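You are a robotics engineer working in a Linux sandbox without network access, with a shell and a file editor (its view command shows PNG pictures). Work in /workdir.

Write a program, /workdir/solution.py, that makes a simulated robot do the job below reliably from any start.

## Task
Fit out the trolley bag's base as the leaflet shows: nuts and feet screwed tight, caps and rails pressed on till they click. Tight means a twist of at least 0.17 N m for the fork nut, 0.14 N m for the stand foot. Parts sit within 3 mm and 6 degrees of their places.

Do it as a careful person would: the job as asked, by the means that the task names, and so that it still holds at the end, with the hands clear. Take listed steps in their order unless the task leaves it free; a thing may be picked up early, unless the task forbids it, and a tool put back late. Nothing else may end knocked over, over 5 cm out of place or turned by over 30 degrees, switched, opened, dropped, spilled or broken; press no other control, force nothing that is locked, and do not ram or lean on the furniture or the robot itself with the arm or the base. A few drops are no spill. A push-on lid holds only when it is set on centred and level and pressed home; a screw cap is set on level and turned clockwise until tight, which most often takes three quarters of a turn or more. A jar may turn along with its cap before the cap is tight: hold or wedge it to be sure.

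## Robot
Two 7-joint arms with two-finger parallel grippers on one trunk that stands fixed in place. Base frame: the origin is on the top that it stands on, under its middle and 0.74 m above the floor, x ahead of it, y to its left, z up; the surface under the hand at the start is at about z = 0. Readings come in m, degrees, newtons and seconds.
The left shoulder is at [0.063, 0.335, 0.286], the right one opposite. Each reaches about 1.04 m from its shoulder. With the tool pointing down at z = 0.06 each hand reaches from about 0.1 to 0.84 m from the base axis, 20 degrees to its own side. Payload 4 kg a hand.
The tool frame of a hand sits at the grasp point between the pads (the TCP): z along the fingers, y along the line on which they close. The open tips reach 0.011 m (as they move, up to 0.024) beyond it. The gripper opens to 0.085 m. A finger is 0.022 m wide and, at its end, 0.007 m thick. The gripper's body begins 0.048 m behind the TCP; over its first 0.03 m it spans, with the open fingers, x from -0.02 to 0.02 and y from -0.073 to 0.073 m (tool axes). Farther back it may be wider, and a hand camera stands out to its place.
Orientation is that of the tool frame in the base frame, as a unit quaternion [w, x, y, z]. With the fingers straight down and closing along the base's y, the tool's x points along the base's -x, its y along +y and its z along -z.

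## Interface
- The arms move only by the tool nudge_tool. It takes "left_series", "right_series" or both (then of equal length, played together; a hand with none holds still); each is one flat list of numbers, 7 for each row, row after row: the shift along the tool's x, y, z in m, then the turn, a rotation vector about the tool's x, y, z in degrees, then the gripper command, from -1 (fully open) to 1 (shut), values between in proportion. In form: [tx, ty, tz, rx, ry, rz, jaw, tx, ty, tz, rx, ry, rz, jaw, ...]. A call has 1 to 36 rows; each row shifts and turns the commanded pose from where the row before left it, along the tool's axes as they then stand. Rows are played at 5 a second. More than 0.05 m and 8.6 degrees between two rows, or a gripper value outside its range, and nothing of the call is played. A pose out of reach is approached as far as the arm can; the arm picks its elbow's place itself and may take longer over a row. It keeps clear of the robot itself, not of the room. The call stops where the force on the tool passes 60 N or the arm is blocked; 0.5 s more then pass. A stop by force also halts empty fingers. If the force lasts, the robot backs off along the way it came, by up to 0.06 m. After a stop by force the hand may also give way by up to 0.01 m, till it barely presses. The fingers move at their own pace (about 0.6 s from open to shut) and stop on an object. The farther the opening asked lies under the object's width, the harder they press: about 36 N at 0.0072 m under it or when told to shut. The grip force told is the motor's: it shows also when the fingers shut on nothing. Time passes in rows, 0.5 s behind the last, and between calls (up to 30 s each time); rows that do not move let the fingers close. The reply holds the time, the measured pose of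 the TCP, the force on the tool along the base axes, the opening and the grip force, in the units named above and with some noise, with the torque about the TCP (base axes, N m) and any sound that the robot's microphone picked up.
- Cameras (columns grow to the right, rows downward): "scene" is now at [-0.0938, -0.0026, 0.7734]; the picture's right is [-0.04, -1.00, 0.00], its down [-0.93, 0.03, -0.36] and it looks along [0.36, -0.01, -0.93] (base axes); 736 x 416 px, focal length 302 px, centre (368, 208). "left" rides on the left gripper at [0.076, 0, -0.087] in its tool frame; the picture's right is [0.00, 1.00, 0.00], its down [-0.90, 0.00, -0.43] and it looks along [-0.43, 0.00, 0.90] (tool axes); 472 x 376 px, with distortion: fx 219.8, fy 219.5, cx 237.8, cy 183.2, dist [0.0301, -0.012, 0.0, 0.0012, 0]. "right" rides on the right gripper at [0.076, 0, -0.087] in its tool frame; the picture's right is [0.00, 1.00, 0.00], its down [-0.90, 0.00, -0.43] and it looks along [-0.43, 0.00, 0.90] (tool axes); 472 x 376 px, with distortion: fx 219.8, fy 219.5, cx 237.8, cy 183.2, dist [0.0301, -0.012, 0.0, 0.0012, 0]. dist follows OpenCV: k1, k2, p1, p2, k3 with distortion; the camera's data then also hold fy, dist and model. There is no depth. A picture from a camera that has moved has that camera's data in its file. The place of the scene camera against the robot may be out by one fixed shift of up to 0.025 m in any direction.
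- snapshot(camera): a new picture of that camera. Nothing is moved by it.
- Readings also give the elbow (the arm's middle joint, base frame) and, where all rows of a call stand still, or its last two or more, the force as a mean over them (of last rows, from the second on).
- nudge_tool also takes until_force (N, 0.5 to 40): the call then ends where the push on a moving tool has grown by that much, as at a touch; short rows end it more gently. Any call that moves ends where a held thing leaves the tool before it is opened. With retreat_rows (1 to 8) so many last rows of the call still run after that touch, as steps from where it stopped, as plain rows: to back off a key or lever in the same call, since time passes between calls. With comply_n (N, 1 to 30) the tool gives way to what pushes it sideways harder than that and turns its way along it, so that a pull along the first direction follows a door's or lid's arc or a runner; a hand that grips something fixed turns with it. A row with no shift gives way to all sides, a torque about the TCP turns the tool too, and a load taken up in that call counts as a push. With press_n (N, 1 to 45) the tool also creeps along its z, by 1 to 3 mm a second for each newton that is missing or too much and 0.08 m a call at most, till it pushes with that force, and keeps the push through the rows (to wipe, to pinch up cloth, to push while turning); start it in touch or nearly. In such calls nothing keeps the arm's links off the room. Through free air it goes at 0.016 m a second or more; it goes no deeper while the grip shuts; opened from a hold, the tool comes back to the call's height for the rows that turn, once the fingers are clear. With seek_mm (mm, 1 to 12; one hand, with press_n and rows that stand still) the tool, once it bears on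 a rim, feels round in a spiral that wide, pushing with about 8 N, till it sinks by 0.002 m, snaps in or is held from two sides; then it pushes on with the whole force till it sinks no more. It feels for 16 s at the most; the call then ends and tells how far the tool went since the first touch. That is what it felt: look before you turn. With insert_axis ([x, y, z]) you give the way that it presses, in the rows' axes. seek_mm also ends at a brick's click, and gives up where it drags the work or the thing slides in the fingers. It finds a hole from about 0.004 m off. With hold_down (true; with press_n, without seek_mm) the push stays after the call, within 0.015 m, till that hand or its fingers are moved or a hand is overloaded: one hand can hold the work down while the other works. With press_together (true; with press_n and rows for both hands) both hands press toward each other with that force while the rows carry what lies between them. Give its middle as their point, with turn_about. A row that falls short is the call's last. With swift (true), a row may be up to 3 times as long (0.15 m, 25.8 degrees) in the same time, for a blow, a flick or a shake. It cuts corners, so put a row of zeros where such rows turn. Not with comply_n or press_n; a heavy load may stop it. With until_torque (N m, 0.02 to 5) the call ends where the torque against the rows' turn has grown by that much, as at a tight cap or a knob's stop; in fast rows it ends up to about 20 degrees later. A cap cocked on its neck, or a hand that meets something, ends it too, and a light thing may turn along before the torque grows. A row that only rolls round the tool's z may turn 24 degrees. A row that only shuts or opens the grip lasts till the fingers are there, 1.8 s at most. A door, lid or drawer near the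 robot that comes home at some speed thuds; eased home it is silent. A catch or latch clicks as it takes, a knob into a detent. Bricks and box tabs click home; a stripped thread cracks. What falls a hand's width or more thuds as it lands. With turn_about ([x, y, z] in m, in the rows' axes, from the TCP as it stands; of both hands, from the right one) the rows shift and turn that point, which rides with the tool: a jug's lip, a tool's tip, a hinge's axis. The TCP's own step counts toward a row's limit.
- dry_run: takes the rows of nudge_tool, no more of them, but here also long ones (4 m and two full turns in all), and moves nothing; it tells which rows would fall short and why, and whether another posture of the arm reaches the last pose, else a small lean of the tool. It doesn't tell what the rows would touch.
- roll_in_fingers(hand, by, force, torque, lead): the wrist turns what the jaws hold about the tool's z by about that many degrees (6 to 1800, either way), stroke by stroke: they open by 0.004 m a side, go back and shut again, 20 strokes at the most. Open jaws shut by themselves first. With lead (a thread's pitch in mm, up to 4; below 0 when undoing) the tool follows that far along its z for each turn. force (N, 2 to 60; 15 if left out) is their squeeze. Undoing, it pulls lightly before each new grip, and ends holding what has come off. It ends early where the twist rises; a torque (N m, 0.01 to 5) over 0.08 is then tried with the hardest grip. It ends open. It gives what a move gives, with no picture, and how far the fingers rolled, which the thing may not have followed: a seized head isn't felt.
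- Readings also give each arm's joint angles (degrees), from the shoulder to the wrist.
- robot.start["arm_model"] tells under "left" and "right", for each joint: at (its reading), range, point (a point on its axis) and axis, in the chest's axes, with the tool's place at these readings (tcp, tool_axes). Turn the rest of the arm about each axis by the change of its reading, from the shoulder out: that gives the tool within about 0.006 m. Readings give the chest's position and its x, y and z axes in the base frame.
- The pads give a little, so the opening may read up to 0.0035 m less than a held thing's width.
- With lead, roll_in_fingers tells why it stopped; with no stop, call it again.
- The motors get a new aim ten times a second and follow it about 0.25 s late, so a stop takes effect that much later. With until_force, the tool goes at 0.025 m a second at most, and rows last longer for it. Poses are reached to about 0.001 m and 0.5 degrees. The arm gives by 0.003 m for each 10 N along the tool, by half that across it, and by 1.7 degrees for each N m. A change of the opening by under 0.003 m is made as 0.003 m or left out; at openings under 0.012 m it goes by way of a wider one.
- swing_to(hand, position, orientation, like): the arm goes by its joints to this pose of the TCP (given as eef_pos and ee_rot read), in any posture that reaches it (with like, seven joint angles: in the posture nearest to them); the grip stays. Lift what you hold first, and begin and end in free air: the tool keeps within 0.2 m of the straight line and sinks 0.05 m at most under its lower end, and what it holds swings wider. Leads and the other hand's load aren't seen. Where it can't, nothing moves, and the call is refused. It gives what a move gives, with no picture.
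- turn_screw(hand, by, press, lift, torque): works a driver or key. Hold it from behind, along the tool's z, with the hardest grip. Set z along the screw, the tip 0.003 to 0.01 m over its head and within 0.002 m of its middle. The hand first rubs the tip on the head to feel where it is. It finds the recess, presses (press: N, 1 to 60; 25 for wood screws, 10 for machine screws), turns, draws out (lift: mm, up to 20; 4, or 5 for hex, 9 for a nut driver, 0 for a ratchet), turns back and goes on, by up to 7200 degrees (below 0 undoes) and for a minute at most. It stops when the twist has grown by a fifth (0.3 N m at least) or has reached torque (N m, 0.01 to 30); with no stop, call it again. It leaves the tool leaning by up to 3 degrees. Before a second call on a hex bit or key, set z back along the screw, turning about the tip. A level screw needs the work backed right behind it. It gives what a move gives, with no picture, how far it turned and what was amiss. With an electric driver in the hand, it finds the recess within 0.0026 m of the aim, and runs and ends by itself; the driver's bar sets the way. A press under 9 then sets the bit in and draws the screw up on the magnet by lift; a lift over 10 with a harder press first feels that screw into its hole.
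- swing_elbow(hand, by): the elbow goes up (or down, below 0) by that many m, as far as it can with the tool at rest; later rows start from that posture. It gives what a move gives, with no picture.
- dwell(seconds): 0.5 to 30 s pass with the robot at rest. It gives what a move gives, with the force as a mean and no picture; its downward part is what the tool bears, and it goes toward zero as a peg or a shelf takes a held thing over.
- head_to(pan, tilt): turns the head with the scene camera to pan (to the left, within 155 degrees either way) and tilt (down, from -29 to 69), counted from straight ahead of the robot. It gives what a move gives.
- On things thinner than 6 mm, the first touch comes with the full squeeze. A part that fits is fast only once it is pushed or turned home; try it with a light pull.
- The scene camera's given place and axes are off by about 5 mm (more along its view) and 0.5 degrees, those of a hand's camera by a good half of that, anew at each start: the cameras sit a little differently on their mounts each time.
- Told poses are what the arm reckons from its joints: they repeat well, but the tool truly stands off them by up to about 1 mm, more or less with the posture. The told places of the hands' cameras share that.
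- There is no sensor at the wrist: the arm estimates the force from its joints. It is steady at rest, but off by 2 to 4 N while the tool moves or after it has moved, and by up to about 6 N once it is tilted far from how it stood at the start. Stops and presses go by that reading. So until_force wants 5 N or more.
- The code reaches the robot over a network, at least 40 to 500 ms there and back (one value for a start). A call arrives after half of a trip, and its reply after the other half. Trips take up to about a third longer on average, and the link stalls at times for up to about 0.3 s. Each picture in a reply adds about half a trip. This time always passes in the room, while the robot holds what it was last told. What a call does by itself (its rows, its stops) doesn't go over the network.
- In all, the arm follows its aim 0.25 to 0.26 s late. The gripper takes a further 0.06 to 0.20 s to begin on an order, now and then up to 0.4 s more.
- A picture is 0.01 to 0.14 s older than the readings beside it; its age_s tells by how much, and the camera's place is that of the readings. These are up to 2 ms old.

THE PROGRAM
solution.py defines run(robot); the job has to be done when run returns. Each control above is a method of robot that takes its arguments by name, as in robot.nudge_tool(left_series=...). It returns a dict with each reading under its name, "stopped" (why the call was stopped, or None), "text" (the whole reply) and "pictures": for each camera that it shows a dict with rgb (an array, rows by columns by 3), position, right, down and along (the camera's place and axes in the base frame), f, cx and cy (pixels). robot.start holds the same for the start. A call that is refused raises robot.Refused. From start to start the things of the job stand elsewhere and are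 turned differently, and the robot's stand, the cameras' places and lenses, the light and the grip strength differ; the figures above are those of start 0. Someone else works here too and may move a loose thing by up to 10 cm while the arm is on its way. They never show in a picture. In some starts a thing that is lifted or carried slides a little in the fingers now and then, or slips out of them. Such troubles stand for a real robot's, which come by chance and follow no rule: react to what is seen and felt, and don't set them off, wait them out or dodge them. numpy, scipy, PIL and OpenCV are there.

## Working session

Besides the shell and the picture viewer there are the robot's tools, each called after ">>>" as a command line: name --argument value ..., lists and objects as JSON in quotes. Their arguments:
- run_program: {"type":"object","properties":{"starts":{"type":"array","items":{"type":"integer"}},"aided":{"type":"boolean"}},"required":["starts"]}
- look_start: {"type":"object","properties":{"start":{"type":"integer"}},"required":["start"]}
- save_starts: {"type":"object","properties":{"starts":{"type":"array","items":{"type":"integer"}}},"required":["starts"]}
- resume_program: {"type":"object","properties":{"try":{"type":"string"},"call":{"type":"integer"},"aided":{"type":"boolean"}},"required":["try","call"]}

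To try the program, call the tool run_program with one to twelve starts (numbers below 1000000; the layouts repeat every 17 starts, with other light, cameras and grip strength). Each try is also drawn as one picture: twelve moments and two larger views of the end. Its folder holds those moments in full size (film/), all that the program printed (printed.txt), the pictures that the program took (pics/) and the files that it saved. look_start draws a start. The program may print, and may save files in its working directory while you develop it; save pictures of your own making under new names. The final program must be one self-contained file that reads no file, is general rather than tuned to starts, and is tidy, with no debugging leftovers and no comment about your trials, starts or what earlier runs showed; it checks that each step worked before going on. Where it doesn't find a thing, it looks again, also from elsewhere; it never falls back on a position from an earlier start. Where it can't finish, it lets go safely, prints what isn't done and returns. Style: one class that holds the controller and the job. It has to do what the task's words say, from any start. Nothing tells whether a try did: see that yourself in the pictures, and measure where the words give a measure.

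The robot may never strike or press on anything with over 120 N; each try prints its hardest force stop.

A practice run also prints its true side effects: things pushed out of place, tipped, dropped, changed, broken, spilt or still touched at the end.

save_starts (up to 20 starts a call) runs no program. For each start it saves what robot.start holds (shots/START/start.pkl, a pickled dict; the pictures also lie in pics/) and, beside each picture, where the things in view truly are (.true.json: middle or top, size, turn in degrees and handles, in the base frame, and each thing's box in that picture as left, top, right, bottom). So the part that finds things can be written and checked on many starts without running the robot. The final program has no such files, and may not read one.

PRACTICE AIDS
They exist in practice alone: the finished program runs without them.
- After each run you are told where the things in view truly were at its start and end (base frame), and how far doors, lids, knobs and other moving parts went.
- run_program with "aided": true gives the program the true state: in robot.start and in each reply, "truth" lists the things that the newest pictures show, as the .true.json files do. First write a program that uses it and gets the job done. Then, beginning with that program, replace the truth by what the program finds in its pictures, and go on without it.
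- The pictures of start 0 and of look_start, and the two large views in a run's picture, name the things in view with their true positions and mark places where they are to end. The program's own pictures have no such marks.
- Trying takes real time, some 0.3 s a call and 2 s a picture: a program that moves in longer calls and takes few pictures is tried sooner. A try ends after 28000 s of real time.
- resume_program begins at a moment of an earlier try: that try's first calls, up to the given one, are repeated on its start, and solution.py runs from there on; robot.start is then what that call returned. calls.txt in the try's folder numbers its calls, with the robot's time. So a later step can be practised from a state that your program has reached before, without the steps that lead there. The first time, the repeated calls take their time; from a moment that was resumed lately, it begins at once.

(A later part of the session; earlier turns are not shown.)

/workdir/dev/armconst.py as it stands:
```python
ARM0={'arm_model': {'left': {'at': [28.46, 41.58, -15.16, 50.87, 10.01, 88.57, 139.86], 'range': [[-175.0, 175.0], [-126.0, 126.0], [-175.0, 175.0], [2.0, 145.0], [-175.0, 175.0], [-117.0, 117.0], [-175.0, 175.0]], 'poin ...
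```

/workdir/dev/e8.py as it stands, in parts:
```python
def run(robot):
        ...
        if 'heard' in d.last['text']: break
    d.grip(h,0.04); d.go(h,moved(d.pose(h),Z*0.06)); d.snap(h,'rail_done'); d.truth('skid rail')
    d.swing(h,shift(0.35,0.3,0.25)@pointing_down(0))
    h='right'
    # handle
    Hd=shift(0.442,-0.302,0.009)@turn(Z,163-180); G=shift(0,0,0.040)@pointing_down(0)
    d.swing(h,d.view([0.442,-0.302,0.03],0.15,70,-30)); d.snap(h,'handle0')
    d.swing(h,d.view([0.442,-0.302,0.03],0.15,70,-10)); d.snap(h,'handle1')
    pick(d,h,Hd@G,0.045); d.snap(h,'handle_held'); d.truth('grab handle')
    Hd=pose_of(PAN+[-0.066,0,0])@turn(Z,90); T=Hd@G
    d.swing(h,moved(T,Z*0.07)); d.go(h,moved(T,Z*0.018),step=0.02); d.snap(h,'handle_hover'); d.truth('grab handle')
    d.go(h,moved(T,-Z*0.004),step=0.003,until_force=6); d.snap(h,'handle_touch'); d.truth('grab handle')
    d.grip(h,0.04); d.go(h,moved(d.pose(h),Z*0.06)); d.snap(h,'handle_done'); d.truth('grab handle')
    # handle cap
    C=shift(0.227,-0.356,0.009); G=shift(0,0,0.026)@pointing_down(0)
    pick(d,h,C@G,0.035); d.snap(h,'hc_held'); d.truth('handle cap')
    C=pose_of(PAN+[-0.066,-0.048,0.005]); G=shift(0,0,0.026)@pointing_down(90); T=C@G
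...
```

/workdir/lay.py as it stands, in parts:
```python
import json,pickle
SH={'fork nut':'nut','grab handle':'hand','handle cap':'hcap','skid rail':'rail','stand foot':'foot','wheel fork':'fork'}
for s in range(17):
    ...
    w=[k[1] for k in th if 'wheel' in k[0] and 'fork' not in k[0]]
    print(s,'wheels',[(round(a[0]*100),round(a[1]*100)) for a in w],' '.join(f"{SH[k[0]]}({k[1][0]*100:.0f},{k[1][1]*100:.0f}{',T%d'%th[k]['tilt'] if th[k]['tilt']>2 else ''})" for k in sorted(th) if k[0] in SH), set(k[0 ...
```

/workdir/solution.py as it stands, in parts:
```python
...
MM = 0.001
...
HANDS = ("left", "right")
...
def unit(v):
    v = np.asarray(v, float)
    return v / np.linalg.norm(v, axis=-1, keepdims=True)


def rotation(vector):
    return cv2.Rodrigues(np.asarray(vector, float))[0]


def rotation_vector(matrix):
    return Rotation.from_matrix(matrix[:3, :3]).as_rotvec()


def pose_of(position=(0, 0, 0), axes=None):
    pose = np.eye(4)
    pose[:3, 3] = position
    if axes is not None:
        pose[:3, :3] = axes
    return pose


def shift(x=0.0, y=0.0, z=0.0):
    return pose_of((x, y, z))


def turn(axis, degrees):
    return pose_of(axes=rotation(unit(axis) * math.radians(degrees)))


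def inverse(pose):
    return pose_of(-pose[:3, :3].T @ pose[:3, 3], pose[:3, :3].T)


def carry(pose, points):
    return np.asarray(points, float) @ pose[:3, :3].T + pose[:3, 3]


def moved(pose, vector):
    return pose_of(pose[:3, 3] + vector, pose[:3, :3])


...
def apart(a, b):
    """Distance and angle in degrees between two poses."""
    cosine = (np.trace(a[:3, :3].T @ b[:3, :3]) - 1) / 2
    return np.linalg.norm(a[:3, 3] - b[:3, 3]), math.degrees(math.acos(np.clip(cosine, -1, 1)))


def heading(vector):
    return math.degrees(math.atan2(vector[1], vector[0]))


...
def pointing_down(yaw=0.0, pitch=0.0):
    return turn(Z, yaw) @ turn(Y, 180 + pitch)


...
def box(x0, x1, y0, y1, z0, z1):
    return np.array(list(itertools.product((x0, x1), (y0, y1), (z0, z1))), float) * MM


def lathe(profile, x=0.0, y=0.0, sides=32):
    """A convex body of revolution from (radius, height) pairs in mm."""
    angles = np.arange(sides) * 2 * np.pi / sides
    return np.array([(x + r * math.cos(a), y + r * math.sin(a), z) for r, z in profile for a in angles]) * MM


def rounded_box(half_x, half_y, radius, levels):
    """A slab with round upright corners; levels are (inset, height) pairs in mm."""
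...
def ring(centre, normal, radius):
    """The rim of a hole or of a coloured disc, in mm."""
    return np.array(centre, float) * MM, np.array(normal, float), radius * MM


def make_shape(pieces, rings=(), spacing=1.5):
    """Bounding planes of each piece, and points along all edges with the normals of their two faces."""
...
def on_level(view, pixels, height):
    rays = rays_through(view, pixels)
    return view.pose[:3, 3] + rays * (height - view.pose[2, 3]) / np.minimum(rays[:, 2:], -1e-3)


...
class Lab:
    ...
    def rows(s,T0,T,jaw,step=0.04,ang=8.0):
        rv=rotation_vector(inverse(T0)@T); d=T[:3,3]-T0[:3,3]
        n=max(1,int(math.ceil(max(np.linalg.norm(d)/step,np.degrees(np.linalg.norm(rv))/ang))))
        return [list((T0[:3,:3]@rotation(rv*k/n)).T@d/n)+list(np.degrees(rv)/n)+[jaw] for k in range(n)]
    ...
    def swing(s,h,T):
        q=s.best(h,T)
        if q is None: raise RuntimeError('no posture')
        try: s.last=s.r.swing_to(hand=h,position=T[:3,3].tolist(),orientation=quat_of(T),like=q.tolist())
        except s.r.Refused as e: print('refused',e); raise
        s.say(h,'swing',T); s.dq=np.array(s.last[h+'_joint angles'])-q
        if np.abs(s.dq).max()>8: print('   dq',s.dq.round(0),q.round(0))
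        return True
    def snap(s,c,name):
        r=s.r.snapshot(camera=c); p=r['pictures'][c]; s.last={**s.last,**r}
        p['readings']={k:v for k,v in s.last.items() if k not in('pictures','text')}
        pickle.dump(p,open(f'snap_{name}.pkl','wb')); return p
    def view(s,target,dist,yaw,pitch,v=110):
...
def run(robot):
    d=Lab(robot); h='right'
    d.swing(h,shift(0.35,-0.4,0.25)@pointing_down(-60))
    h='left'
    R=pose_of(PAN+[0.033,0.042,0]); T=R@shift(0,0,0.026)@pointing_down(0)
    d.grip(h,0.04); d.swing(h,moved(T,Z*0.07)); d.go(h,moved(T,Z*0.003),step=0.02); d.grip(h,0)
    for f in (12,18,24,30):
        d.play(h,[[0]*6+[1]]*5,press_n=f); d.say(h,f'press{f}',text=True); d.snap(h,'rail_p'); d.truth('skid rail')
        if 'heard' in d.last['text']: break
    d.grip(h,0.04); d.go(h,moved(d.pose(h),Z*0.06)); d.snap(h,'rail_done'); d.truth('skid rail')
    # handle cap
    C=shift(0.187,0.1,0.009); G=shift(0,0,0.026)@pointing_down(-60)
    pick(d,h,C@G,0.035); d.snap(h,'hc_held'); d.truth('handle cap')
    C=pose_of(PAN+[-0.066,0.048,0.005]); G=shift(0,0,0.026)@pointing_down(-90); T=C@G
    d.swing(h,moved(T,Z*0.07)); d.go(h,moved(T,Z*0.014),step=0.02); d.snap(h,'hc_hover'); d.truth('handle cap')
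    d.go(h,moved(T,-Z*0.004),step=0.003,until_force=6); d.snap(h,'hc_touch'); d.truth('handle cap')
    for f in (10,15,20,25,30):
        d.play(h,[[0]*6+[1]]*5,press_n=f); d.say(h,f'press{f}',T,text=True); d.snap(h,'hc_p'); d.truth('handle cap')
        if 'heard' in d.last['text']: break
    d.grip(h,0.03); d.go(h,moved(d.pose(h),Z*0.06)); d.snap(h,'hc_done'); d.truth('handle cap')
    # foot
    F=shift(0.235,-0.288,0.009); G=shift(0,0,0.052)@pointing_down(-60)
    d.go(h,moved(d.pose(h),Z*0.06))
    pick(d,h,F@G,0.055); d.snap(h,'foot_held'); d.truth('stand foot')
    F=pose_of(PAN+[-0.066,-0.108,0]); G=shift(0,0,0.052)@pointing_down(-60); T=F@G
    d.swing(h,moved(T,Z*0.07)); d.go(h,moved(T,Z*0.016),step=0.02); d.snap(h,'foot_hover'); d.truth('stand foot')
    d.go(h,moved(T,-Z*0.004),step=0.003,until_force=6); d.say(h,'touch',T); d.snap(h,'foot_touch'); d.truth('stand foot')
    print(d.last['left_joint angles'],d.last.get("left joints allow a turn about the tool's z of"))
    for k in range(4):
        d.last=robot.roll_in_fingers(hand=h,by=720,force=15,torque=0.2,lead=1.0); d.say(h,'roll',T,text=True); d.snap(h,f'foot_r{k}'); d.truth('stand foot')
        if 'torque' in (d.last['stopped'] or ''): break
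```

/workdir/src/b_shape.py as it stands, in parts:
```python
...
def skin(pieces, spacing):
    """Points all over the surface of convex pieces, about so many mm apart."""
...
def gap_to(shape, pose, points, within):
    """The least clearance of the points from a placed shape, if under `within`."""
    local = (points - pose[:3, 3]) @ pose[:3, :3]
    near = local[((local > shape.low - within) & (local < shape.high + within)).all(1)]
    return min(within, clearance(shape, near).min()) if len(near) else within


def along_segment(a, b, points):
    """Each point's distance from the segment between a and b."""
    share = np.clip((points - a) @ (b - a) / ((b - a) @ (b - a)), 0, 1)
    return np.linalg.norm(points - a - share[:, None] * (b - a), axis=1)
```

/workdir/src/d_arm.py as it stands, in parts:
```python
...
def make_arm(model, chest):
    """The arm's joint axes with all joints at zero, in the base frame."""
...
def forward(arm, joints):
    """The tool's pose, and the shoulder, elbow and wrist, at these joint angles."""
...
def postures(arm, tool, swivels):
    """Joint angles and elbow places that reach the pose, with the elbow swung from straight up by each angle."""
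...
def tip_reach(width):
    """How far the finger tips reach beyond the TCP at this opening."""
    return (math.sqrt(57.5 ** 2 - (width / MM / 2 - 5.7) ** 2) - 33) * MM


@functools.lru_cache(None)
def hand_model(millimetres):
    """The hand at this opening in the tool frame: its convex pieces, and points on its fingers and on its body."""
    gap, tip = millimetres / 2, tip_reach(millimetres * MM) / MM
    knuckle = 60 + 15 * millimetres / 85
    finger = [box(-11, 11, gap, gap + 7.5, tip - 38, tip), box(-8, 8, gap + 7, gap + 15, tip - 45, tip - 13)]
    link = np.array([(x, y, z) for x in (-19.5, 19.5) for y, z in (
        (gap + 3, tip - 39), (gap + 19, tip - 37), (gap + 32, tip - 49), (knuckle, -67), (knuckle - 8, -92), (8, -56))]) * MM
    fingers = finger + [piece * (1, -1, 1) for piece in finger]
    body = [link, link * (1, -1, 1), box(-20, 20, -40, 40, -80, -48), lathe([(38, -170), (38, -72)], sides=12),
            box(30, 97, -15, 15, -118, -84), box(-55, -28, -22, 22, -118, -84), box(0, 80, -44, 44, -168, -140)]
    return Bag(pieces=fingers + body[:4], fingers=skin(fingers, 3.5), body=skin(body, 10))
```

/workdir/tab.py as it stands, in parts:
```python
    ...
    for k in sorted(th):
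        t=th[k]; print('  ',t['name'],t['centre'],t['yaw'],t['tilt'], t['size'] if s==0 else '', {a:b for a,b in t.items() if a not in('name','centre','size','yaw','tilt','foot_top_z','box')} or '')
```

View /workdir/v/a.png

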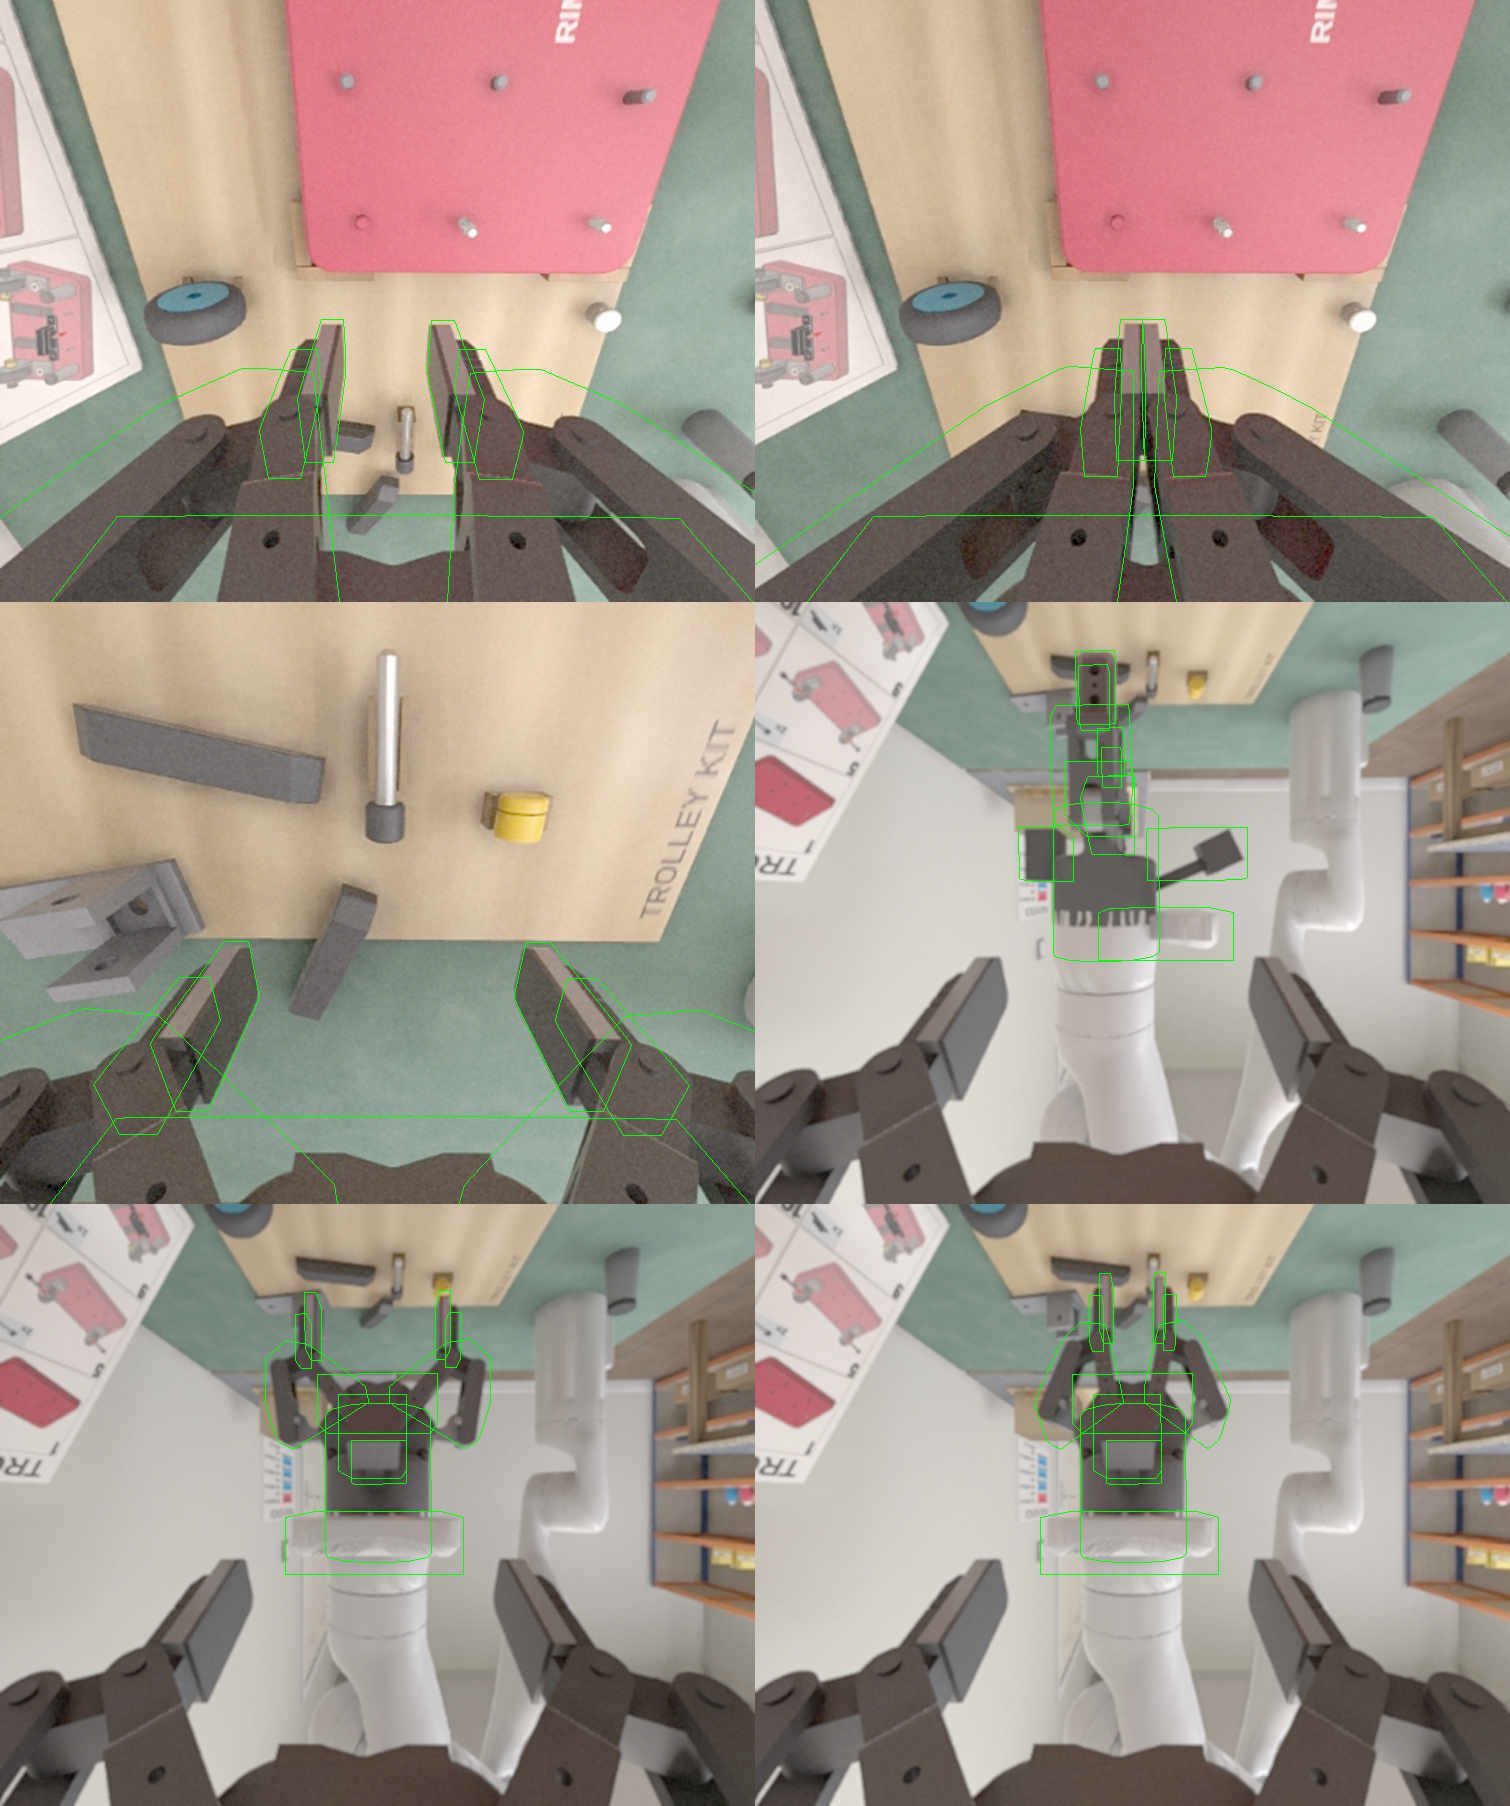

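```bash
cd /workdir && python3 - <<'E'
s=open('src/d_arm.py').read()
i=s.index('@functools.lru_cache(None)\ndef hand_model')
s=s[:i]+'''@functools.lru_cache(None)
def hand_model(millimetres):
    """The hand at this opening in the tool frame: the pieces that its camera sees, and points all over it."""
    def both_sides(half, outline):
        return [np.array([(x, side * y, z) for x in (-half, half) for y, z in outline]) * MM for side in (1, -1)]

    gap, tip = millimetres / 2, tip_reach(millimetres * MM) / MM
    knuckle = 60 + 15 * millimetres / 85
    fingers = (both_sides(11, [(gap, tip), (gap + 7.3, tip), (gap, tip - 38), (gap + 7.3, tip - 38)])
               + both_sides(8, [(gap + 7, tip - 4), (gap + 14, tip - 12), (gap + 16, tip - 45), (gap + 2, tip - 45)]))
    links = (both_sides(14, [(gap + 10, tip - 42), (gap + 31, tip - 45), (knuckle, -67), (knuckle - 8, -92), (30, -80)])
             + both_sides(19.5, [(gap, tip - 43), (gap + 15, tip - 43), (22, -66), (5, -62)]))
    palm = [box(-16, 16, -20, 20, -80, -48), lathe([(38, -170), (38, -72), (25, -60)], sides=12)]
    fittings = [box(30, 97, -15, 15, -118, -84), box(-55, -28, -22, 22, -118, -84), box(0, 80, -44, 44, -168, -140)]
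    return Bag(seen=skin(fingers + links, 100), pieces=fingers + links + palm, fingers=skin(fingers, 4),
               body=skin(links + palm + fittings, 12))


'''
s=s.replace("Bag(seen=skin(fingers + links, 100), pieces=","Bag(pieces=")
open('src/d_arm.py','w').write(s)
E
cat > src/e_kit.py <<'E'
# ---------------------------------------------------------------- the kit, in mm

def make_kind(name, pieces, rings, rests, pinches, twins=(), round_=False, count=2):
    """A kind of part. Rests are the directions in it that may point down; the first is that of its place.

    A pinch is a closing direction, the point between the pads, the width there, and how far the tips may pass that
    point, best first. Twins are turns that leave the part as it was; a round part also keeps under any spin.
    """
    shape = make_shape(pieces, rings)
    grasps = []
    for rank, (closing, point, width, depths) in enumerate(pinches):
        for (lesser, depth), lean in itertools.product(enumerate(depths), np.arange(0, 360, 7.5)):
            along = turn(closing, lean)[:3, :3] @ (-Z if closing[2] == 0 else -X)
            for side in (1,) if round_ and closing[2] == 0 else (1, -1):
                axes = np.c_[np.cross(side * closing, along), side * closing, along]
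                pose = pose_of(np.array(point) * MM + along * (depth * MM - tip_reach(width * MM)), axes)
                grasps.append(Bag(pose=pose, width=width * MM, cost=rank + 0.6 * lesser))
    spins = [turn(Z, angle) for angle in (range(0, 360, 15) if round_ else (0,))]
    return Bag(name=name, shape=shape, skin=skin(pieces, 4), rests=unit(rests), grasps=grasps, round=round_, count=count,
               twins=[twin @ spin for twin in (np.eye(4), *twins) for spin in spins])


def on_both_sides(*pieces, axis=1):
    return [piece * np.where(np.arange(3) == axis, side, 1) for piece in pieces for side in (1, -1)]


FORK = make_kind(
    "wheel fork",
    [box(-47, 47, -19, 19, 0, 5), *on_both_sides(box(6, 40, 11.6, 19, 5, 47)),
     box(6, 9, -11.6, 11.6, 5, 9.3), box(37, 40, -11.6, 11.6, 5, 9.3)],
    [ring((-33, 0, 5), Z, 3.6), ring((23, 0, 5), Z, 4.6), ring((-33, 0, 0), -Z, 3.6), ring((23, 0, 0), -Z, 4.6),
     *(ring((23, side * y, 35), side * facing * Y, 4.5) for y, facing in ((19, 1), (11.6, -1)) for side in (1, -1))],
    [-Z, Y, -Y, Z, (0.99, 0, 0.15), (-0.62, 0, 0.78)],
    [(Y, (23, 0, 30), 38, (10, 2)), (X, (23, 15.3, 32), 34, (8, 2)), (X, (23, -15.3, 32), 34, (8, 2))])
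NUT = make_kind(
    "fork nut", [lathe([(12.5, -8), (12.5, 8)])], [ring((0, 0, side * 8), side * Z, 3) for side in (1, -1)],
    [-Z, X], [(Y, (0, 0, 0), 25, (5, 2))], twins=[turn(X, 180)], round_=True)
WHEEL = make_kind(
    "wheel", [lathe([(23, -10.5), (27, -7.2), (28, 0), (27, 7.2), (23, 10.5)], sides=40)],
    [ring((0, 0, side * 10.5), side * Z, radius) for side in (1, -1) for radius in (4.2, 19.2)],
    [X, -Z], [(Z, (0, 0, 0), 21, (-15,)), (Y, (0, 0, 0), 56, (4,))], twins=[turn(X, 180)], round_=True)
PIN = make_kind(
    "axle pin", [lathe([(7, -14), (7.9, -13), (7.9, 0)]), lathe([(3.7, 0), (3.7, 47.4), (2.2, 49)], sides=20)], [],
    [X, (0.996, 0, 0.09), -Z], [(Y, (0, 0, -13.5), 16, (5, 3))], round_=True)
AXLE_CAP = make_kind(
    "axle cap", [lathe([(9, 0), (9, 15), (8, 16)])], [ring((0, 0, 0), -Z, 4.1)],
    [X, -Z, Z], [(Y, (0, 0, 14), 18, (2.7,)), (Y, (0, 0, 8), 18, (4,))], round_=True)
FOOT = make_kind(
    "stand foot", [lathe([(17, 0), (14, 62)])], [ring((0, 0, 0), -Z, 3)],
    [-Z, (1, 0, 0.048), Z], [(Y, (0, 0, 40), 31, (12, 5)), (Y, (0, 0, 24), 32, (6,))], round_=True)
RAIL = make_kind(
    "skid rail", [np.vstack([box(-46, 46, -9, 9, 0, 9), box(-35.6, 35.6, -9, 9, 17, 17)])],
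    [ring((side * 35, 0, 0), -Z, 3.2) for side in (1, -1)],
    [-Z, Y, Z], [(Y, (0, 0, 8.5), 18, (5, 2)), (Y, (15, 0, 8.5), 18, (4,)), (Z, (0, 0, 8.5), 17, (0,))],
    twins=[turn(Z, 180)])
HANDLE = make_kind(
    "grab handle",
    [box(-60, 60, -11, 11, 0, 5), rounded_box(33, 9.7, 2, [(1, 23.5), (0, 24.5), (0, 32), (1.6, 33.7)]),
     *on_both_sides(box(25, 33, -8.8, 8.8, 5, 23.5), axis=0)],
    [ring((side * 48, 0, z), facing * Z, 3.6) for side in (1, -1) for z, facing in ((5, 1), (0, -1))],
    [-Z, (0, 1, 0.04), Z], [(Y, (0, 0, 28), 19.6, (10, 5)), (X, (0, 0, 24), 66, (6, 2))], twins=[turn(Z, 180)], count=1)
HANDLE_CAP = make_kind(
    "handle cap", [lathe([(8.4, 0), (8.4, 13), (7.4, 14)])], [ring((0, 0, 0), -Z, 3)],
    [-Z, X, Z], [(Y, (0, 0, 7), 17, (4.5, 2.5, 0))], round_=True)
KINDS = (FORK, NUT, WHEEL, PIN, AXLE_CAP, FOOT, RAIL, HANDLE, HANDLE_CAP)

# The pan's frame lies in the middle of its top, with x towards the leaflet; the bench is given in that frame.
PAN_TOP, BOARD_TOP = 37.3 * MM, 8.8 * MM
PAN = make_shape([rounded_box(95, 140, 16, [(0, -28), (0, -3), (0.9, -0.9), (3, 0)])], spacing=5)
STUDS = make_shape([lathe([(3, 0), (3, height - 0.8), (2.2, height)], x, side * y, 16) for side in (1, -1)
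                    for x, y, height in ((-66, 108, 11), (-66, 48, 14), (-2, 42, 7.3), (68, 42, 7.3), (6, 108, 21))])
BOARD = make_shape([box(-120, 220, -380, 380, -37.3, -28.5)], spacing=10)
HOLDERS = make_shape(on_both_sides(box(-106, -55, 100, 151, -28, -8), box(55, 106, 100, 151, -28, -8),
                                   box(-34, -12, 303, 317, -28, -18), box(24, 37, 269, 301, -28, -13)), spacing=10)
BACKDROP = make_shape([np.vstack([box(238, 500, -200, 260, -37, -37), box(385, 500, -200, 260, 245, 245)]),
                       box(410, 500, -1200, 1200, -37, 1000), box(225, 500, -1200, -400, -37, 75),
                       box(-130, 130, -1200, -640, -37, 30), box(100, 500, 700, 1200, -37, 150)], spacing=100)


E
cat > src/g_job.py <<'E'
# ---------------------------------------------------------------- the controller and the job

OPEN = 0.085
TRAVEL_HEIGHT = 0.125
CAMERA = pose_of((0.076, 0, -0.087), np.array([[0, 1, 0], [-0.9028, 0, -0.4301], [-0.4301, 0, 0.9028]]).T)
MAST = [(np.zeros(3), 0.25 * Z, 0.06), (0.25 * Z, np.array([-0.15, 0, 0.8]), 0.06)]


class Stuck(Exception):
    """A move that can't be made."""


class Fitter:
    def __init__(self, robot):
        self.robot = robot
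        self.state = dict(robot.start)
        self.arms = {hand: make_arm(robot.start["arm_model"][hand], robot.start["chest position"]) for hand in HANDS}
        self.jaws = dict.fromkeys(HANDS, OPEN)
        self.mounts = {camera: np.eye(4) for camera in (*HANDS, "scene")}
        self.pan = None
        self.parts = []
        self.held = None
        self.parked = set()

    # ------------------------------------------------------------ talking to the robot

    def call(self, control, **arguments):
        try:
            reply = getattr(self.robot, control)(**arguments)
        except self.robot.Refused as refusal:
            raise Stuck(str(refusal)) from None
        self.state.update(reply)
        return reply

    def tool(self, hand):
        return pose_of(self.state[hand + "_eef_pos"], Rotation.from_quat(np.roll(self.state[hand + "_ee_rot"], -1)).as_matrix())

    def joints(self, hand):
        return np.array(self.state[hand + "_joint angles"])

    def width(self, hand):
        return self.state[hand + "_gripper_width"]

    def play(self, hand, rows, **options):
        """Plays rows of a shift, a turn and an opening."""
        self.parked.discard(hand)
        for first in range(0, len(rows), 36):
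            batch = np.array(rows[first:first + 36], float)
            self.jaws[hand] = batch[-1, 6]
            batch[:, 6] = np.clip(1 - 2 * batch[:, 6] / OPEN, -1, 1)
            reply = self.call("nudge_tool", **{hand + "_series": batch.ravel().tolist()}, **options)
            if reply["stopped"]:
                break
        return reply

    def slide(self, hand, goal, step=0.035, opening=None, **options):
        """Moves in a straight line; returns why it stopped short, if it did."""
        change = inverse(self.tool(hand)) @ goal
        spin = rotation_vector(change)
        count = max(1, math.ceil(max(np.linalg.norm(change[:3, 3]) / step, np.degrees(np.linalg.norm(spin)) / 8)))
        opening = self.jaws[hand] if opening is None else opening
        return self.play(hand, [[*rotation(-spin * k / count) @ change[:3, 3] / count, *np.degrees(spin) / count, opening]
                                for k in range(count)], **options)["stopped"]

    def grip(self, hand, opening):
        return self.play(hand, [[0] * 6 + [opening]])

    # ------------------------------------------------------------ what is in the way

    def obstacles(self, but=()):
        bench = [(shape, self.pan) for shape in (PAN, STUDS, BOARD, HOLDERS)]
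        return bench + [(part.kind.shape, part.pose) for part in self.parts
                        if not any(part is other for other in (self.held, *but))]

    def links(self, hand, joints):
        """The arm as capsules from its foot to its finger tips."""
        tool, (shoulder, elbow, wrist) = forward(self.arms[hand], joints)
        return [(shoulder * (1, 1, 0), shoulder, 0.055), (shoulder, elbow, 0.055), (elbow, wrist, 0.05),
                (wrist, carry(tool, -0.15 * Z), 0.045), (carry(tool, (0.015, 0, -0.13)), carry(tool, -0.04 * Z), 0.085)]

    def room(self, points, obstacles, within):
        """The least gap between the points and the table or the obstacles, if under `within`."""
        gap = min(within, points[:, 2].min())
        points = points[points[:, 2] < TRAVEL_HEIGHT + within]
        if len(points):
            low, high = points.min(0), points.max(0)
            for shape, pose in obstacles:
                middle = carry(pose, shape.middle)
                if np.linalg.norm(middle - middle.clip(low, high)) < shape.radius + within:
                    gap = min(gap, gap_to(shape, pose, points, within))
        return gap

    def arm_is_clear(self, hand, joints, other_links, body):
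        """Whether the arm and these points of its hand keep off the robot itself and the furniture."""
        own = self.links(hand, joints)
        if gap_to(BACKDROP, self.pan, body, 0.015) < 0.015:
            return False
        if any(along_segment(a, b, body).min() < radius + 0.008 for a, b, radius in MAST + other_links + own[:2]):
            return False
        for index, (start, end, thickness) in enumerate(own[1:4]):
            spine = np.linspace(start, end, 8)
            if spine[:, 2].min() < TRAVEL_HEIGHT + thickness or gap_to(BACKDROP, self.pan, spine, 0.07) < 0.07:
                return False
            others = MAST + other_links + own[:1] * (index == 2)
            if any(along_segment(a, b, spine).min() < radius + thickness + 0.01 for a, b, radius in others):
                return False
        return True

    def park_pose(self, hand):
        side = 1 if hand == "left" else -1
        return shift(0.27, side * 0.58, 0.33) @ pointing_down(side * -60)

    def parked_links(self, hand):
        """The other arm as it stands when this hand works."""
        other = HANDS[hand == "left"]
        if not hasattr(self.arms[other], "rest"):
            self.arms[other].rest = self.links(other, self.ranked_postures(other, self.park_pose(other))[0][1])
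        return self.arms[other].rest

    def ranked_postures(self, hand, tool, start=None):
        """(cost, joints) of the postures that reach the pose, easiest first; the way from `start` counts too."""
        arm, swivels = self.arms[hand], np.arange(-60.0, 61, 15)
        joints = postures(arm, tool, swivels)[0]
        spare = np.minimum(joints - arm.limits[:, 0], arm.limits[:, 1] - joints)
        cost = (np.resize(np.abs(swivels), len(joints)) / 15 + np.abs(joints[:, [2, 4]]).sum(1) / 60
                + (np.maximum(0, (20, 20, 20, 8, 20, 15, 20) - spare) / 4).sum(1))
        if start is not None:
            cost += np.abs(joints - start).max(1, initial=0) / 40
        return [(cost[k], joints[k]) for k in np.argsort(cost) if spare[k].min() > 1.5]

    def posture(self, hand, tool, opening, start=None):
        """The easiest posture for the pose that keeps clear, as (cost, joints), or None."""
        body = carry(tool, hand_model(round(opening / MM)).body)
        for cost, joints in self.ranked_postures(hand, tool, start)[:3]:
            if self.arm_is_clear(hand, joints, self.parked_links(hand), body):
                return cost, joints
        return None

    def outline(self, hand):
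        """Points on the hand and what it holds, in the tool frame."""
        model = hand_model(round(self.width(hand) / MM))
        load = [carry(self.held.in_hand, self.held.kind.skin)] if self.held and self.held.hand == hand else []
        return np.vstack([model.body, model.fingers[::4], *load])

    # ------------------------------------------------------------ getting about

    def raised(self, tool, points, height=TRAVEL_HEIGHT):
        return moved(tool, Z * max(0, height - carry(tool, points)[:, 2].min()))

    def swing_is_clear(self, hand, end):
        start, points, other = self.joints(hand), self.outline(hand), HANDS[hand == "left"]
        other_links, obstacles = self.links(other, self.joints(other)), self.obstacles()
        for joints in np.linspace(start, end, 2 + int(np.abs(end - start).max() / 5))[1:]:
            cloud = carry(forward(self.arms[hand], joints)[0], points)
            if self.room(cloud, obstacles, 0.015) < 0.015 or not self.arm_is_clear(hand, joints, other_links, cloud):
                return False
        return True

    def swing(self, hand, goal):
        """Swings to the pose if the way is clear."""
        for _, joints in self.ranked_postures(hand, goal, self.joints(hand))[:5]:
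            if self.swing_is_clear(hand, joints):
                self.parked.discard(hand)
                try:
                    self.call("swing_to", hand=hand, position=goal[:3, 3].tolist(), like=joints.tolist(),
                              orientation=np.roll(Rotation.from_matrix(goal[:3, :3]).as_quat(), 1).tolist())
                except Stuck:
                    continue
                return apart(self.tool(hand), goal)[0] < 0.01
        return False

    def travel(self, hand, goal, make_way=True):
        """Lifts the hand clear, takes it over and lets it down to the pose."""
        if make_way:
            self.park(HANDS[hand == "left"])
        points = self.outline(hand)
        for height in TRAVEL_HEIGHT + np.array([0, 0.07, 0.14]):
            lifted = self.raised(self.tool(hand), points, height)
            if apart(lifted, self.tool(hand))[0] > 0.004 and self.ranked_postures(hand, lifted):
                self.slide(hand, lifted)
            if self.swing(hand, self.raised(goal, points, height)):
                break
        else:
            side = 1 if hand == "left" else -1
            stops = [shift(0.42, side * 0.3, 0.34) @ pointing_down(yaw) for yaw in (180, 90, -90)]
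            if not any(self.swing(hand, stop) and self.swing(hand, self.raised(goal, points)) for stop in stops):
                raise Stuck(f"the {hand} hand finds no clear way")
        if apart(self.tool(hand), goal)[0] > 0.004:
            self.slide(hand, goal)

    def park(self, hand):
        if hand not in self.parked:
            self.travel(hand, self.park_pose(hand), make_way=False)
            self.parked.add(hand)

E
cat > mk.sh <<'E'
#!/bin/sh
# mk.sh [eN]: the program alone, or with an experiment behind it
if [ -z "$1" ]; then cat src/[a-z]_*.py > solution.py; else cat src/[a-y]_*.py dev/armconst.py dev/$1.py > solution.py; fi
E
sed -i 's/\[a-e\]_\*/[a-y]_*/' dev/vis.py
cat > dev/e10.py <<'E'
import pickle,time
np.set_printoptions(precision=3,suppress=True,linewidth=170)
def aimed(target,dist,yaw,pitch,v=110):
    T=pointing_down(yaw,pitch); d=(T@CAMERA)[:3,:3]@unit([0,(v-183)/220,1])
    return moved(T,np.array(target)-d*dist-T[:3,:3]@CAMERA[:3,3])
class Data(Fitter):
    truth={}
    def call(s,control,**a):
        t=s.state['time_s']; q=[s.joints(h) for h in HANDS]; r=super().call(control,**a)
        if control=='swing_to': print('  swing',round(r['time_s']-t,1),(s.joints(a['hand'])-q[HANDS.index(a['hand'])]).round(),'off',np.abs(s.joints(a['hand'])-a['like']).max().round())
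        if r.get('stopped'): print('STOP',r['stopped'])
        return r
    def snap(s,c,name):
        r=s.call('snapshot',camera=c); p=r['pictures'][c]
        p['readings']={k:v for k,v in s.state.items() if k not in('pictures','text')}
        for t in r.get('truth',[]): s.truth[(t['name'],round(t['centre'][0]*50),round(t['centre'][1]*50))]=t
        pickle.dump(p,open(f'snap_{name}.pkl','wb')); print('snap',name,s.state['time_s'])
    def best(s,hands,cands):
        best=None
        for h in hands:
            for c,T in cands:
                if best and c>best[0]: continue
                if s.room(carry(T,s.outline(h)),s.obstacles(),0.02)<0.02: continue
                p=s.posture(h,T,OPEN,s.joints(h))
                if p and s.posture(h,s.raised(T,s.outline(h)),OPEN) and (best is None or p[0]+c<best[0]): best=(p[0]+c,h,T)
        return best
def run(robot):
    d=Data(robot); p=robot.start['pictures']['scene']
    R=np.array([p['right'],p['down'],p['along']]).T
    v=Bag(pose=pose_of(p['position'],R),focal=np.array([p['f']]*2),centre=np.array([p['cx'],p['cy']]),dist=np.zeros(5))
    a=p['rgb'].astype(float); red=((a[...,0]>1.8*a[...,1])&(a[...,2]>0.85*a[...,1])).astype(np.uint8)
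    n,lab,st,cen=cv2.connectedComponentsWithStats(red); W=on_level(v,cen,PAN_TOP)
    k=max(range(1,n),key=lambda k:st[k,4]*(abs(W[k,1])<0.35 and 0.1<W[k,0]<0.4))
    c=on_level(v,np.argwhere(lab==k)[:,::-1],PAN_TOP); c=(c.min(0)+c.max(0))/2
    d.pan=pose_of(c); print('pan',c)
    for h in HANDS: d.park(h)
    d.snap('scene','scene')
    for h,side in (('left',1),('right',-1)):
        az=heading(c-d.arms[h].shoulder)
        for k,(y,pi,dist) in enumerate([(side*-60,0,0.24),(side*-150,15,0.22),(side*-240,-10,0.24)]):
            b=d.best([h],[(abs(dy)/15+abs(dp)/10,aimed(c,dist,az+y+dy,pi+dp)) for dy in (0,-15,15,-30,30) for dp in (0,-10,10)])
            if b: d.travel(h,b[2]); d.snap(h,f'{h}_cal{k}')
        for k,t in enumerate([(c[0]+0.1,c[1]+side*0.32,0.01),(0.1,c[1]+side*0.15,0.01),(0.1,side*0.42,0.01)]):
            b=d.best([h],[(abs(pi-10)/15,aimed(t,0.33,y,pi)) for y in range(0,360,30) for pi in (-20,-5,10,25,40)])
            if b: d.travel(h,b[2]); d.snap(h,f'{h}_sur{k}')
    todo=[t for t in d.truth.values() if t['name'] in('fork nut','grab handle','handle cap','skid rail','stand foot','wheel fork')]
    for nm in ('axle cap','axle pin','trolley wheel'): todo+=[t for t in d.truth.values() if t['name']==nm][:1]
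    todo.sort(key=lambda t:t['centre'][1]); pickle.dump(list(d.truth.values()),open('truth.pkl','wb'))
    d.parts=[Bag(kind=FOOT,pose=shift(*t['centre'][:2],t['foot_top_z'][1]-0.062)) for t in d.truth.values()]
    for k,t in enumerate(todo):
        P=np.array(t['centre']); top=t['foot_top_z'][1]
        b=d.best(HANDS,[(abs(pi)/8,shift(P[0],P[1],top)@pointing_down(y,pi)@shift(0,0,-0.07)) for y in range(7,360,30) for pi in (0,-15,15,-30,30,-45)])
        if not b: print('no look',t); continue
        h,T=b[1:]
        A=[T@shift(0,s*0.07,-0.055) for s in (1,-1)]; A=[a for a in A if d.posture(h,a,OPEN)] or [T@shift(0,0,-0.055)]
        try:
            d.travel(h,A[0]); d.snap(h,f'part{k}_a'); d.slide(h,T); d.snap(h,f'part{k}_b'); print('part',k,t['name'],t['centre'],t['tilt'],h)
        except Stuck as e: print('stuck',e)
    for h in HANDS: d.park(h)
    print('cpu',time.process_time())
E
./mk.sh e10; time python3 -c "import solution"
```

```text
real	0m1.648s
user	0m1.090s
sys	0m0.165s
```

```bash
cd /workdir && cat > dev/mock.py <<'E'
"""A kinematic stand-in for the robot, for finding plain bugs offline."""
import pickle,json,numpy as np
class Mock:
    class Refused(Exception): pass
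    def __init__(s,S,start):
        s.S=S; s.start=pickle.load(open(f'/workdir/shots/{start}/start.pkl','rb')); s.st={k:v for k,v in s.start.items() if k not in('pictures',)}
        s.arm={h:S.make_arm(s.start['arm_model'][h],s.start['chest position']) for h in S.HANDS}
        s.truth=list({(t['name'],tuple(t['centre'])):t for c in('scene','left','right') for t in json.load(open(f'/workdir/shots/{start}/pics/000_{c}.true.json'))['things']}.values())
        s.calls=0
    def pose(s,h): return s.S.pose_of(s.st[h+'_eef_pos'],s.S.Rotation.from_quat(np.roll(s.st[h+'_ee_rot'],-1)).as_matrix())
    def put(s,h,T,near):
        Q=s.S.postures(s.arm[h],T,np.arange(-100,101,2.5))[0]; L=s.arm[h].limits
        Q=Q[((Q>L[:,0])&(Q<L[:,1])).all(1)] if len(Q) else Q
        if not len(Q): print('MOCK: unreachable',h,T[:3,3]); return False
        q=Q[((Q-near)**2).sum(1).argmin()]
        s.st[h+'_eef_pos']=T[:3,3].tolist(); s.st[h+'_ee_rot']=np.roll(s.S.Rotation.from_matrix(T[:3,:3]).as_quat(),1).tolist(); s.st[h+'_joint angles']=q.tolist(); return True
    def reply(s,dt,**k):
        s.calls+=1; s.st['time_s']+=dt+0.3; return {**s.st,'stopped':None,'text':'','pictures':{},**k}
    def swing_to(s,hand,position,orientation,like):
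        d=np.abs(np.array(like)-s.st[hand+'_joint angles']).max()
        s.put(hand,s.S.pose_of(position,s.S.Rotation.from_quat(np.roll(orientation,-1)).as_matrix()),np.array(like)); return s.reply(1+d/25)
    def nudge_tool(s,left_series=None,right_series=None,**k):
        h='left' if left_series else 'right'; rows=np.array(left_series or right_series).reshape(-1,7); assert len(rows)<=36
        for r in rows:
            assert np.linalg.norm(r[:3])<=0.05 and np.linalg.norm(r[3:6])<=(8.6 if np.abs(r[[3,4]]).max()>1e-9 else 24) and abs(r[6])<=1,r
            q=np.array(s.st[h+'_joint angles'])
            if s.put(h,s.pose(h)@s.S.pose_of(r[:3],s.S.rotation(np.radians(r[3:6]))),q) and np.abs(q-s.st[h+'_joint angles']).max()>60: print('MOCK: jump',h,q.round(),np.round(s.st[h+'_joint angles']))
            s.st[h+'_gripper_width']=(1-r[6])/2*0.085
        return s.reply(0.2*len(rows)+0.5)
    def snapshot(s,camera): return s.reply(0.1,pictures={camera:dict(s.start['pictures'][camera])},truth=s.truth)
E
mkdir -p /tmp/w && cd /tmp/w && cat > /workdir/dev/t1.py <<'E'
import sys; sys.path[:0]=['/workdir','/workdir/dev']
import solution as S, mock, traceback
for st in map(int,sys.argv[1:]):
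    print('=====',st); S.Data.truth={}
    try: S.run(mock.Mock(S,st))
    except Exception: traceback.print_exc()
E
python3 /workdir/dev/t1.py 4 2>&1 | cut -c1-150
```

```text
===== 4
pan [0.232 0.169 0.037]
  swing 9.3 [-171.   48.  -68.    7.  -43.  -26. -201.] off 0.0
  swing 9.5 [ -96.  -16.   -2.   26.    1.  -10. -206.] off 0.0
snap scene 19.266570998046117
  swing 5.4 [102.   1.  -0.  28.  -0. -29. -59.] off 0.0
snap left_cal0 25.040083325635614
  swing 2.6 [33. -0. -0. 13. 23. -7.  9.] off 0.0
snap left_cal1 28.070585915847726
  swing 8.0 [-35.  -1.   0. -12. -13.  14. 167.] off 0.0
snap left_cal2 36.45582401880415
  swing 4.5 [-80. -15.   0.   2. -10.  -4. -46.] off 0.0
snap left_sur0 41.374251581910734
  swing 2.4 [10.  1.  0.  1. -3. 28. -9.] off 0.0
snap left_sur1 44.19856537482688
  swing 2.2 [-23.   8.  -0.  -7.   8.  -2.  20.] off 0.0
snap left_sur2 46.81208208332353
  swing 4.6 [ -6.   6.   0. -26.  -5.   0. -82.] off 0.0
  swing 6.3 [125.  36.  -0. -26.  -0. -10. -54.] off 0.0
snap right_cal0 58.0991021630429
  swing 4.1 [  8. -14.   0.  37.  17. -32.  69.] off 0.0
snap right_cal1 62.57199511366491
  swing 5.6 [ -9.  13.  -0. -35.  -8.  37. 109.] off 0.0
snap right_cal2 68.62164078478348
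  swing 3.7 [-38. -48.   0.  55.  -7. -22. -60.] off 0.0
snap right_sur0 72.73520964754283
  swing 3.9 [ 30.   9.   0.  -8. -11.   3.  66.] off 0.0
snap right_sur1 77.07125781761054
  swing 5.1 [-82. -11.  53.   4.  16.  16.  95.] off 0.0
snap right_sur2 82.58506305177478
  swing 3.4 [ 46.  27. -53.  -8.  -6. -23. -28.] off 0.0
snap part0_a 86.39075367889038
snap part0_b 88.19075367889039
part 0 grab handle [0.324, -0.228, 0.023] 11 right
  swing 9.5 [ -71.  -10.    0.  -30.   -0.   41. -206.] off 0.0
  swing 6.5 [131.  38. -22. -17.  17. -18. -13.] off 0.0
snap part1_a 105.65253787545363
snap part1_b 107.45253787545364
part 1 handle cap [0.055, -0.138, 0.007] 0 left
  swing 3.7 [-23.  23.  26. -60. -18.  33.  -5.] off 0.0
snap part2_a 112.74983783503066
snap part2_b 114.54983783503067
part 2 wheel fork [0.436, -0.134, 0.033] 0 left
  swing 4.6 [-46. -35.   0.  43.   0.  -8.  83.] off 0.0
  swing 4.2 [ 72.  37. -21. -16.   0. -14. -65.] off 0.0
snap part3_a 127.34508188943849
snap part3_b 129.1450818894385
part 3 fork nut [0.006, -0.12, 0.008] 0 left
  swing 2.3 [  2.  -4.  24. -11.  -1.   6. -11.] off 0.0
snap part4_a 133.01611684766908
snap part4_b 134.8161168476691
part 4 stand foot [0.208, -0.089, 0.04] 0 left
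  swing 4.0 [-67.  -8.   0.   2.   0.   6.   7.] off 0.0
snap part5_a 139.21295569482518
snap part5_b 141.0129556948252
part 5 trolley wheel [0.405, 0.335, 0.037] 90 left
  swing 4.9 [-90.   1.  -0.  11.  -3.  19.  63.] off 0.0
snap part6_a 147.3180276272076
snap part6_b 149.11802762720762
part 6 fork nut [0.012, 0.405, 0.008] 0 left
  swing 4.8 [ 87.  -4.   0.  -6. -11.  -6. -19.] off 0.0
snap part7_a 155.48425232521797
snap part7_b 157.28425232521798
part 7 handle cap [0.203, 0.41, 0.016] 0 left
  swing 2.3 [ 24.   2.   0. -18.   2.   1. -25.] off 0.0
snap part8_a 161.17713315922802
snap part8_b 162.97713315922803
part 8 wheel fork [0.357, 0.437, 0.033] 0 left
  swing 1.7 [ 4. -9.  0.  6. -0.  3. -4.] off 0.0
snap part9_a 166.04714072699636
snap part9_b 167.84714072699637
part 9 axle pin [0.27, 0.458, 0.027] 90 left
  swing 1.6 [ 6. -7.  0.  1. -0.  6. -6.] off 0.0
snap part10_a 170.8269072264524
snap part10_b 172.6269072264524
part 10 axle cap [0.217, 0.48, 0.026] 90 left
  swing 2.9 [ 24.  24.  -0. -41.  -0.  18. -24.] off 0.0
snap part11_a 176.97525557423458
snap part11_b 178.7752555742346
part 11 skid rail [0.444, 0.536, 0.018] 0 left
  swing 1.5 [ 5. -5. -0.  5. -0. -0. -5.] off 0.0
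snap part12_a 181.8933737526766
snap part12_b 183.69337375267662
part 12 skid rail [0.385, 0.547, 0.018] 0 left
  swing 4.0 [-16. -21.   0. -12.  -0.  33. -67.] off 0.0
cpu 6.24115424
```

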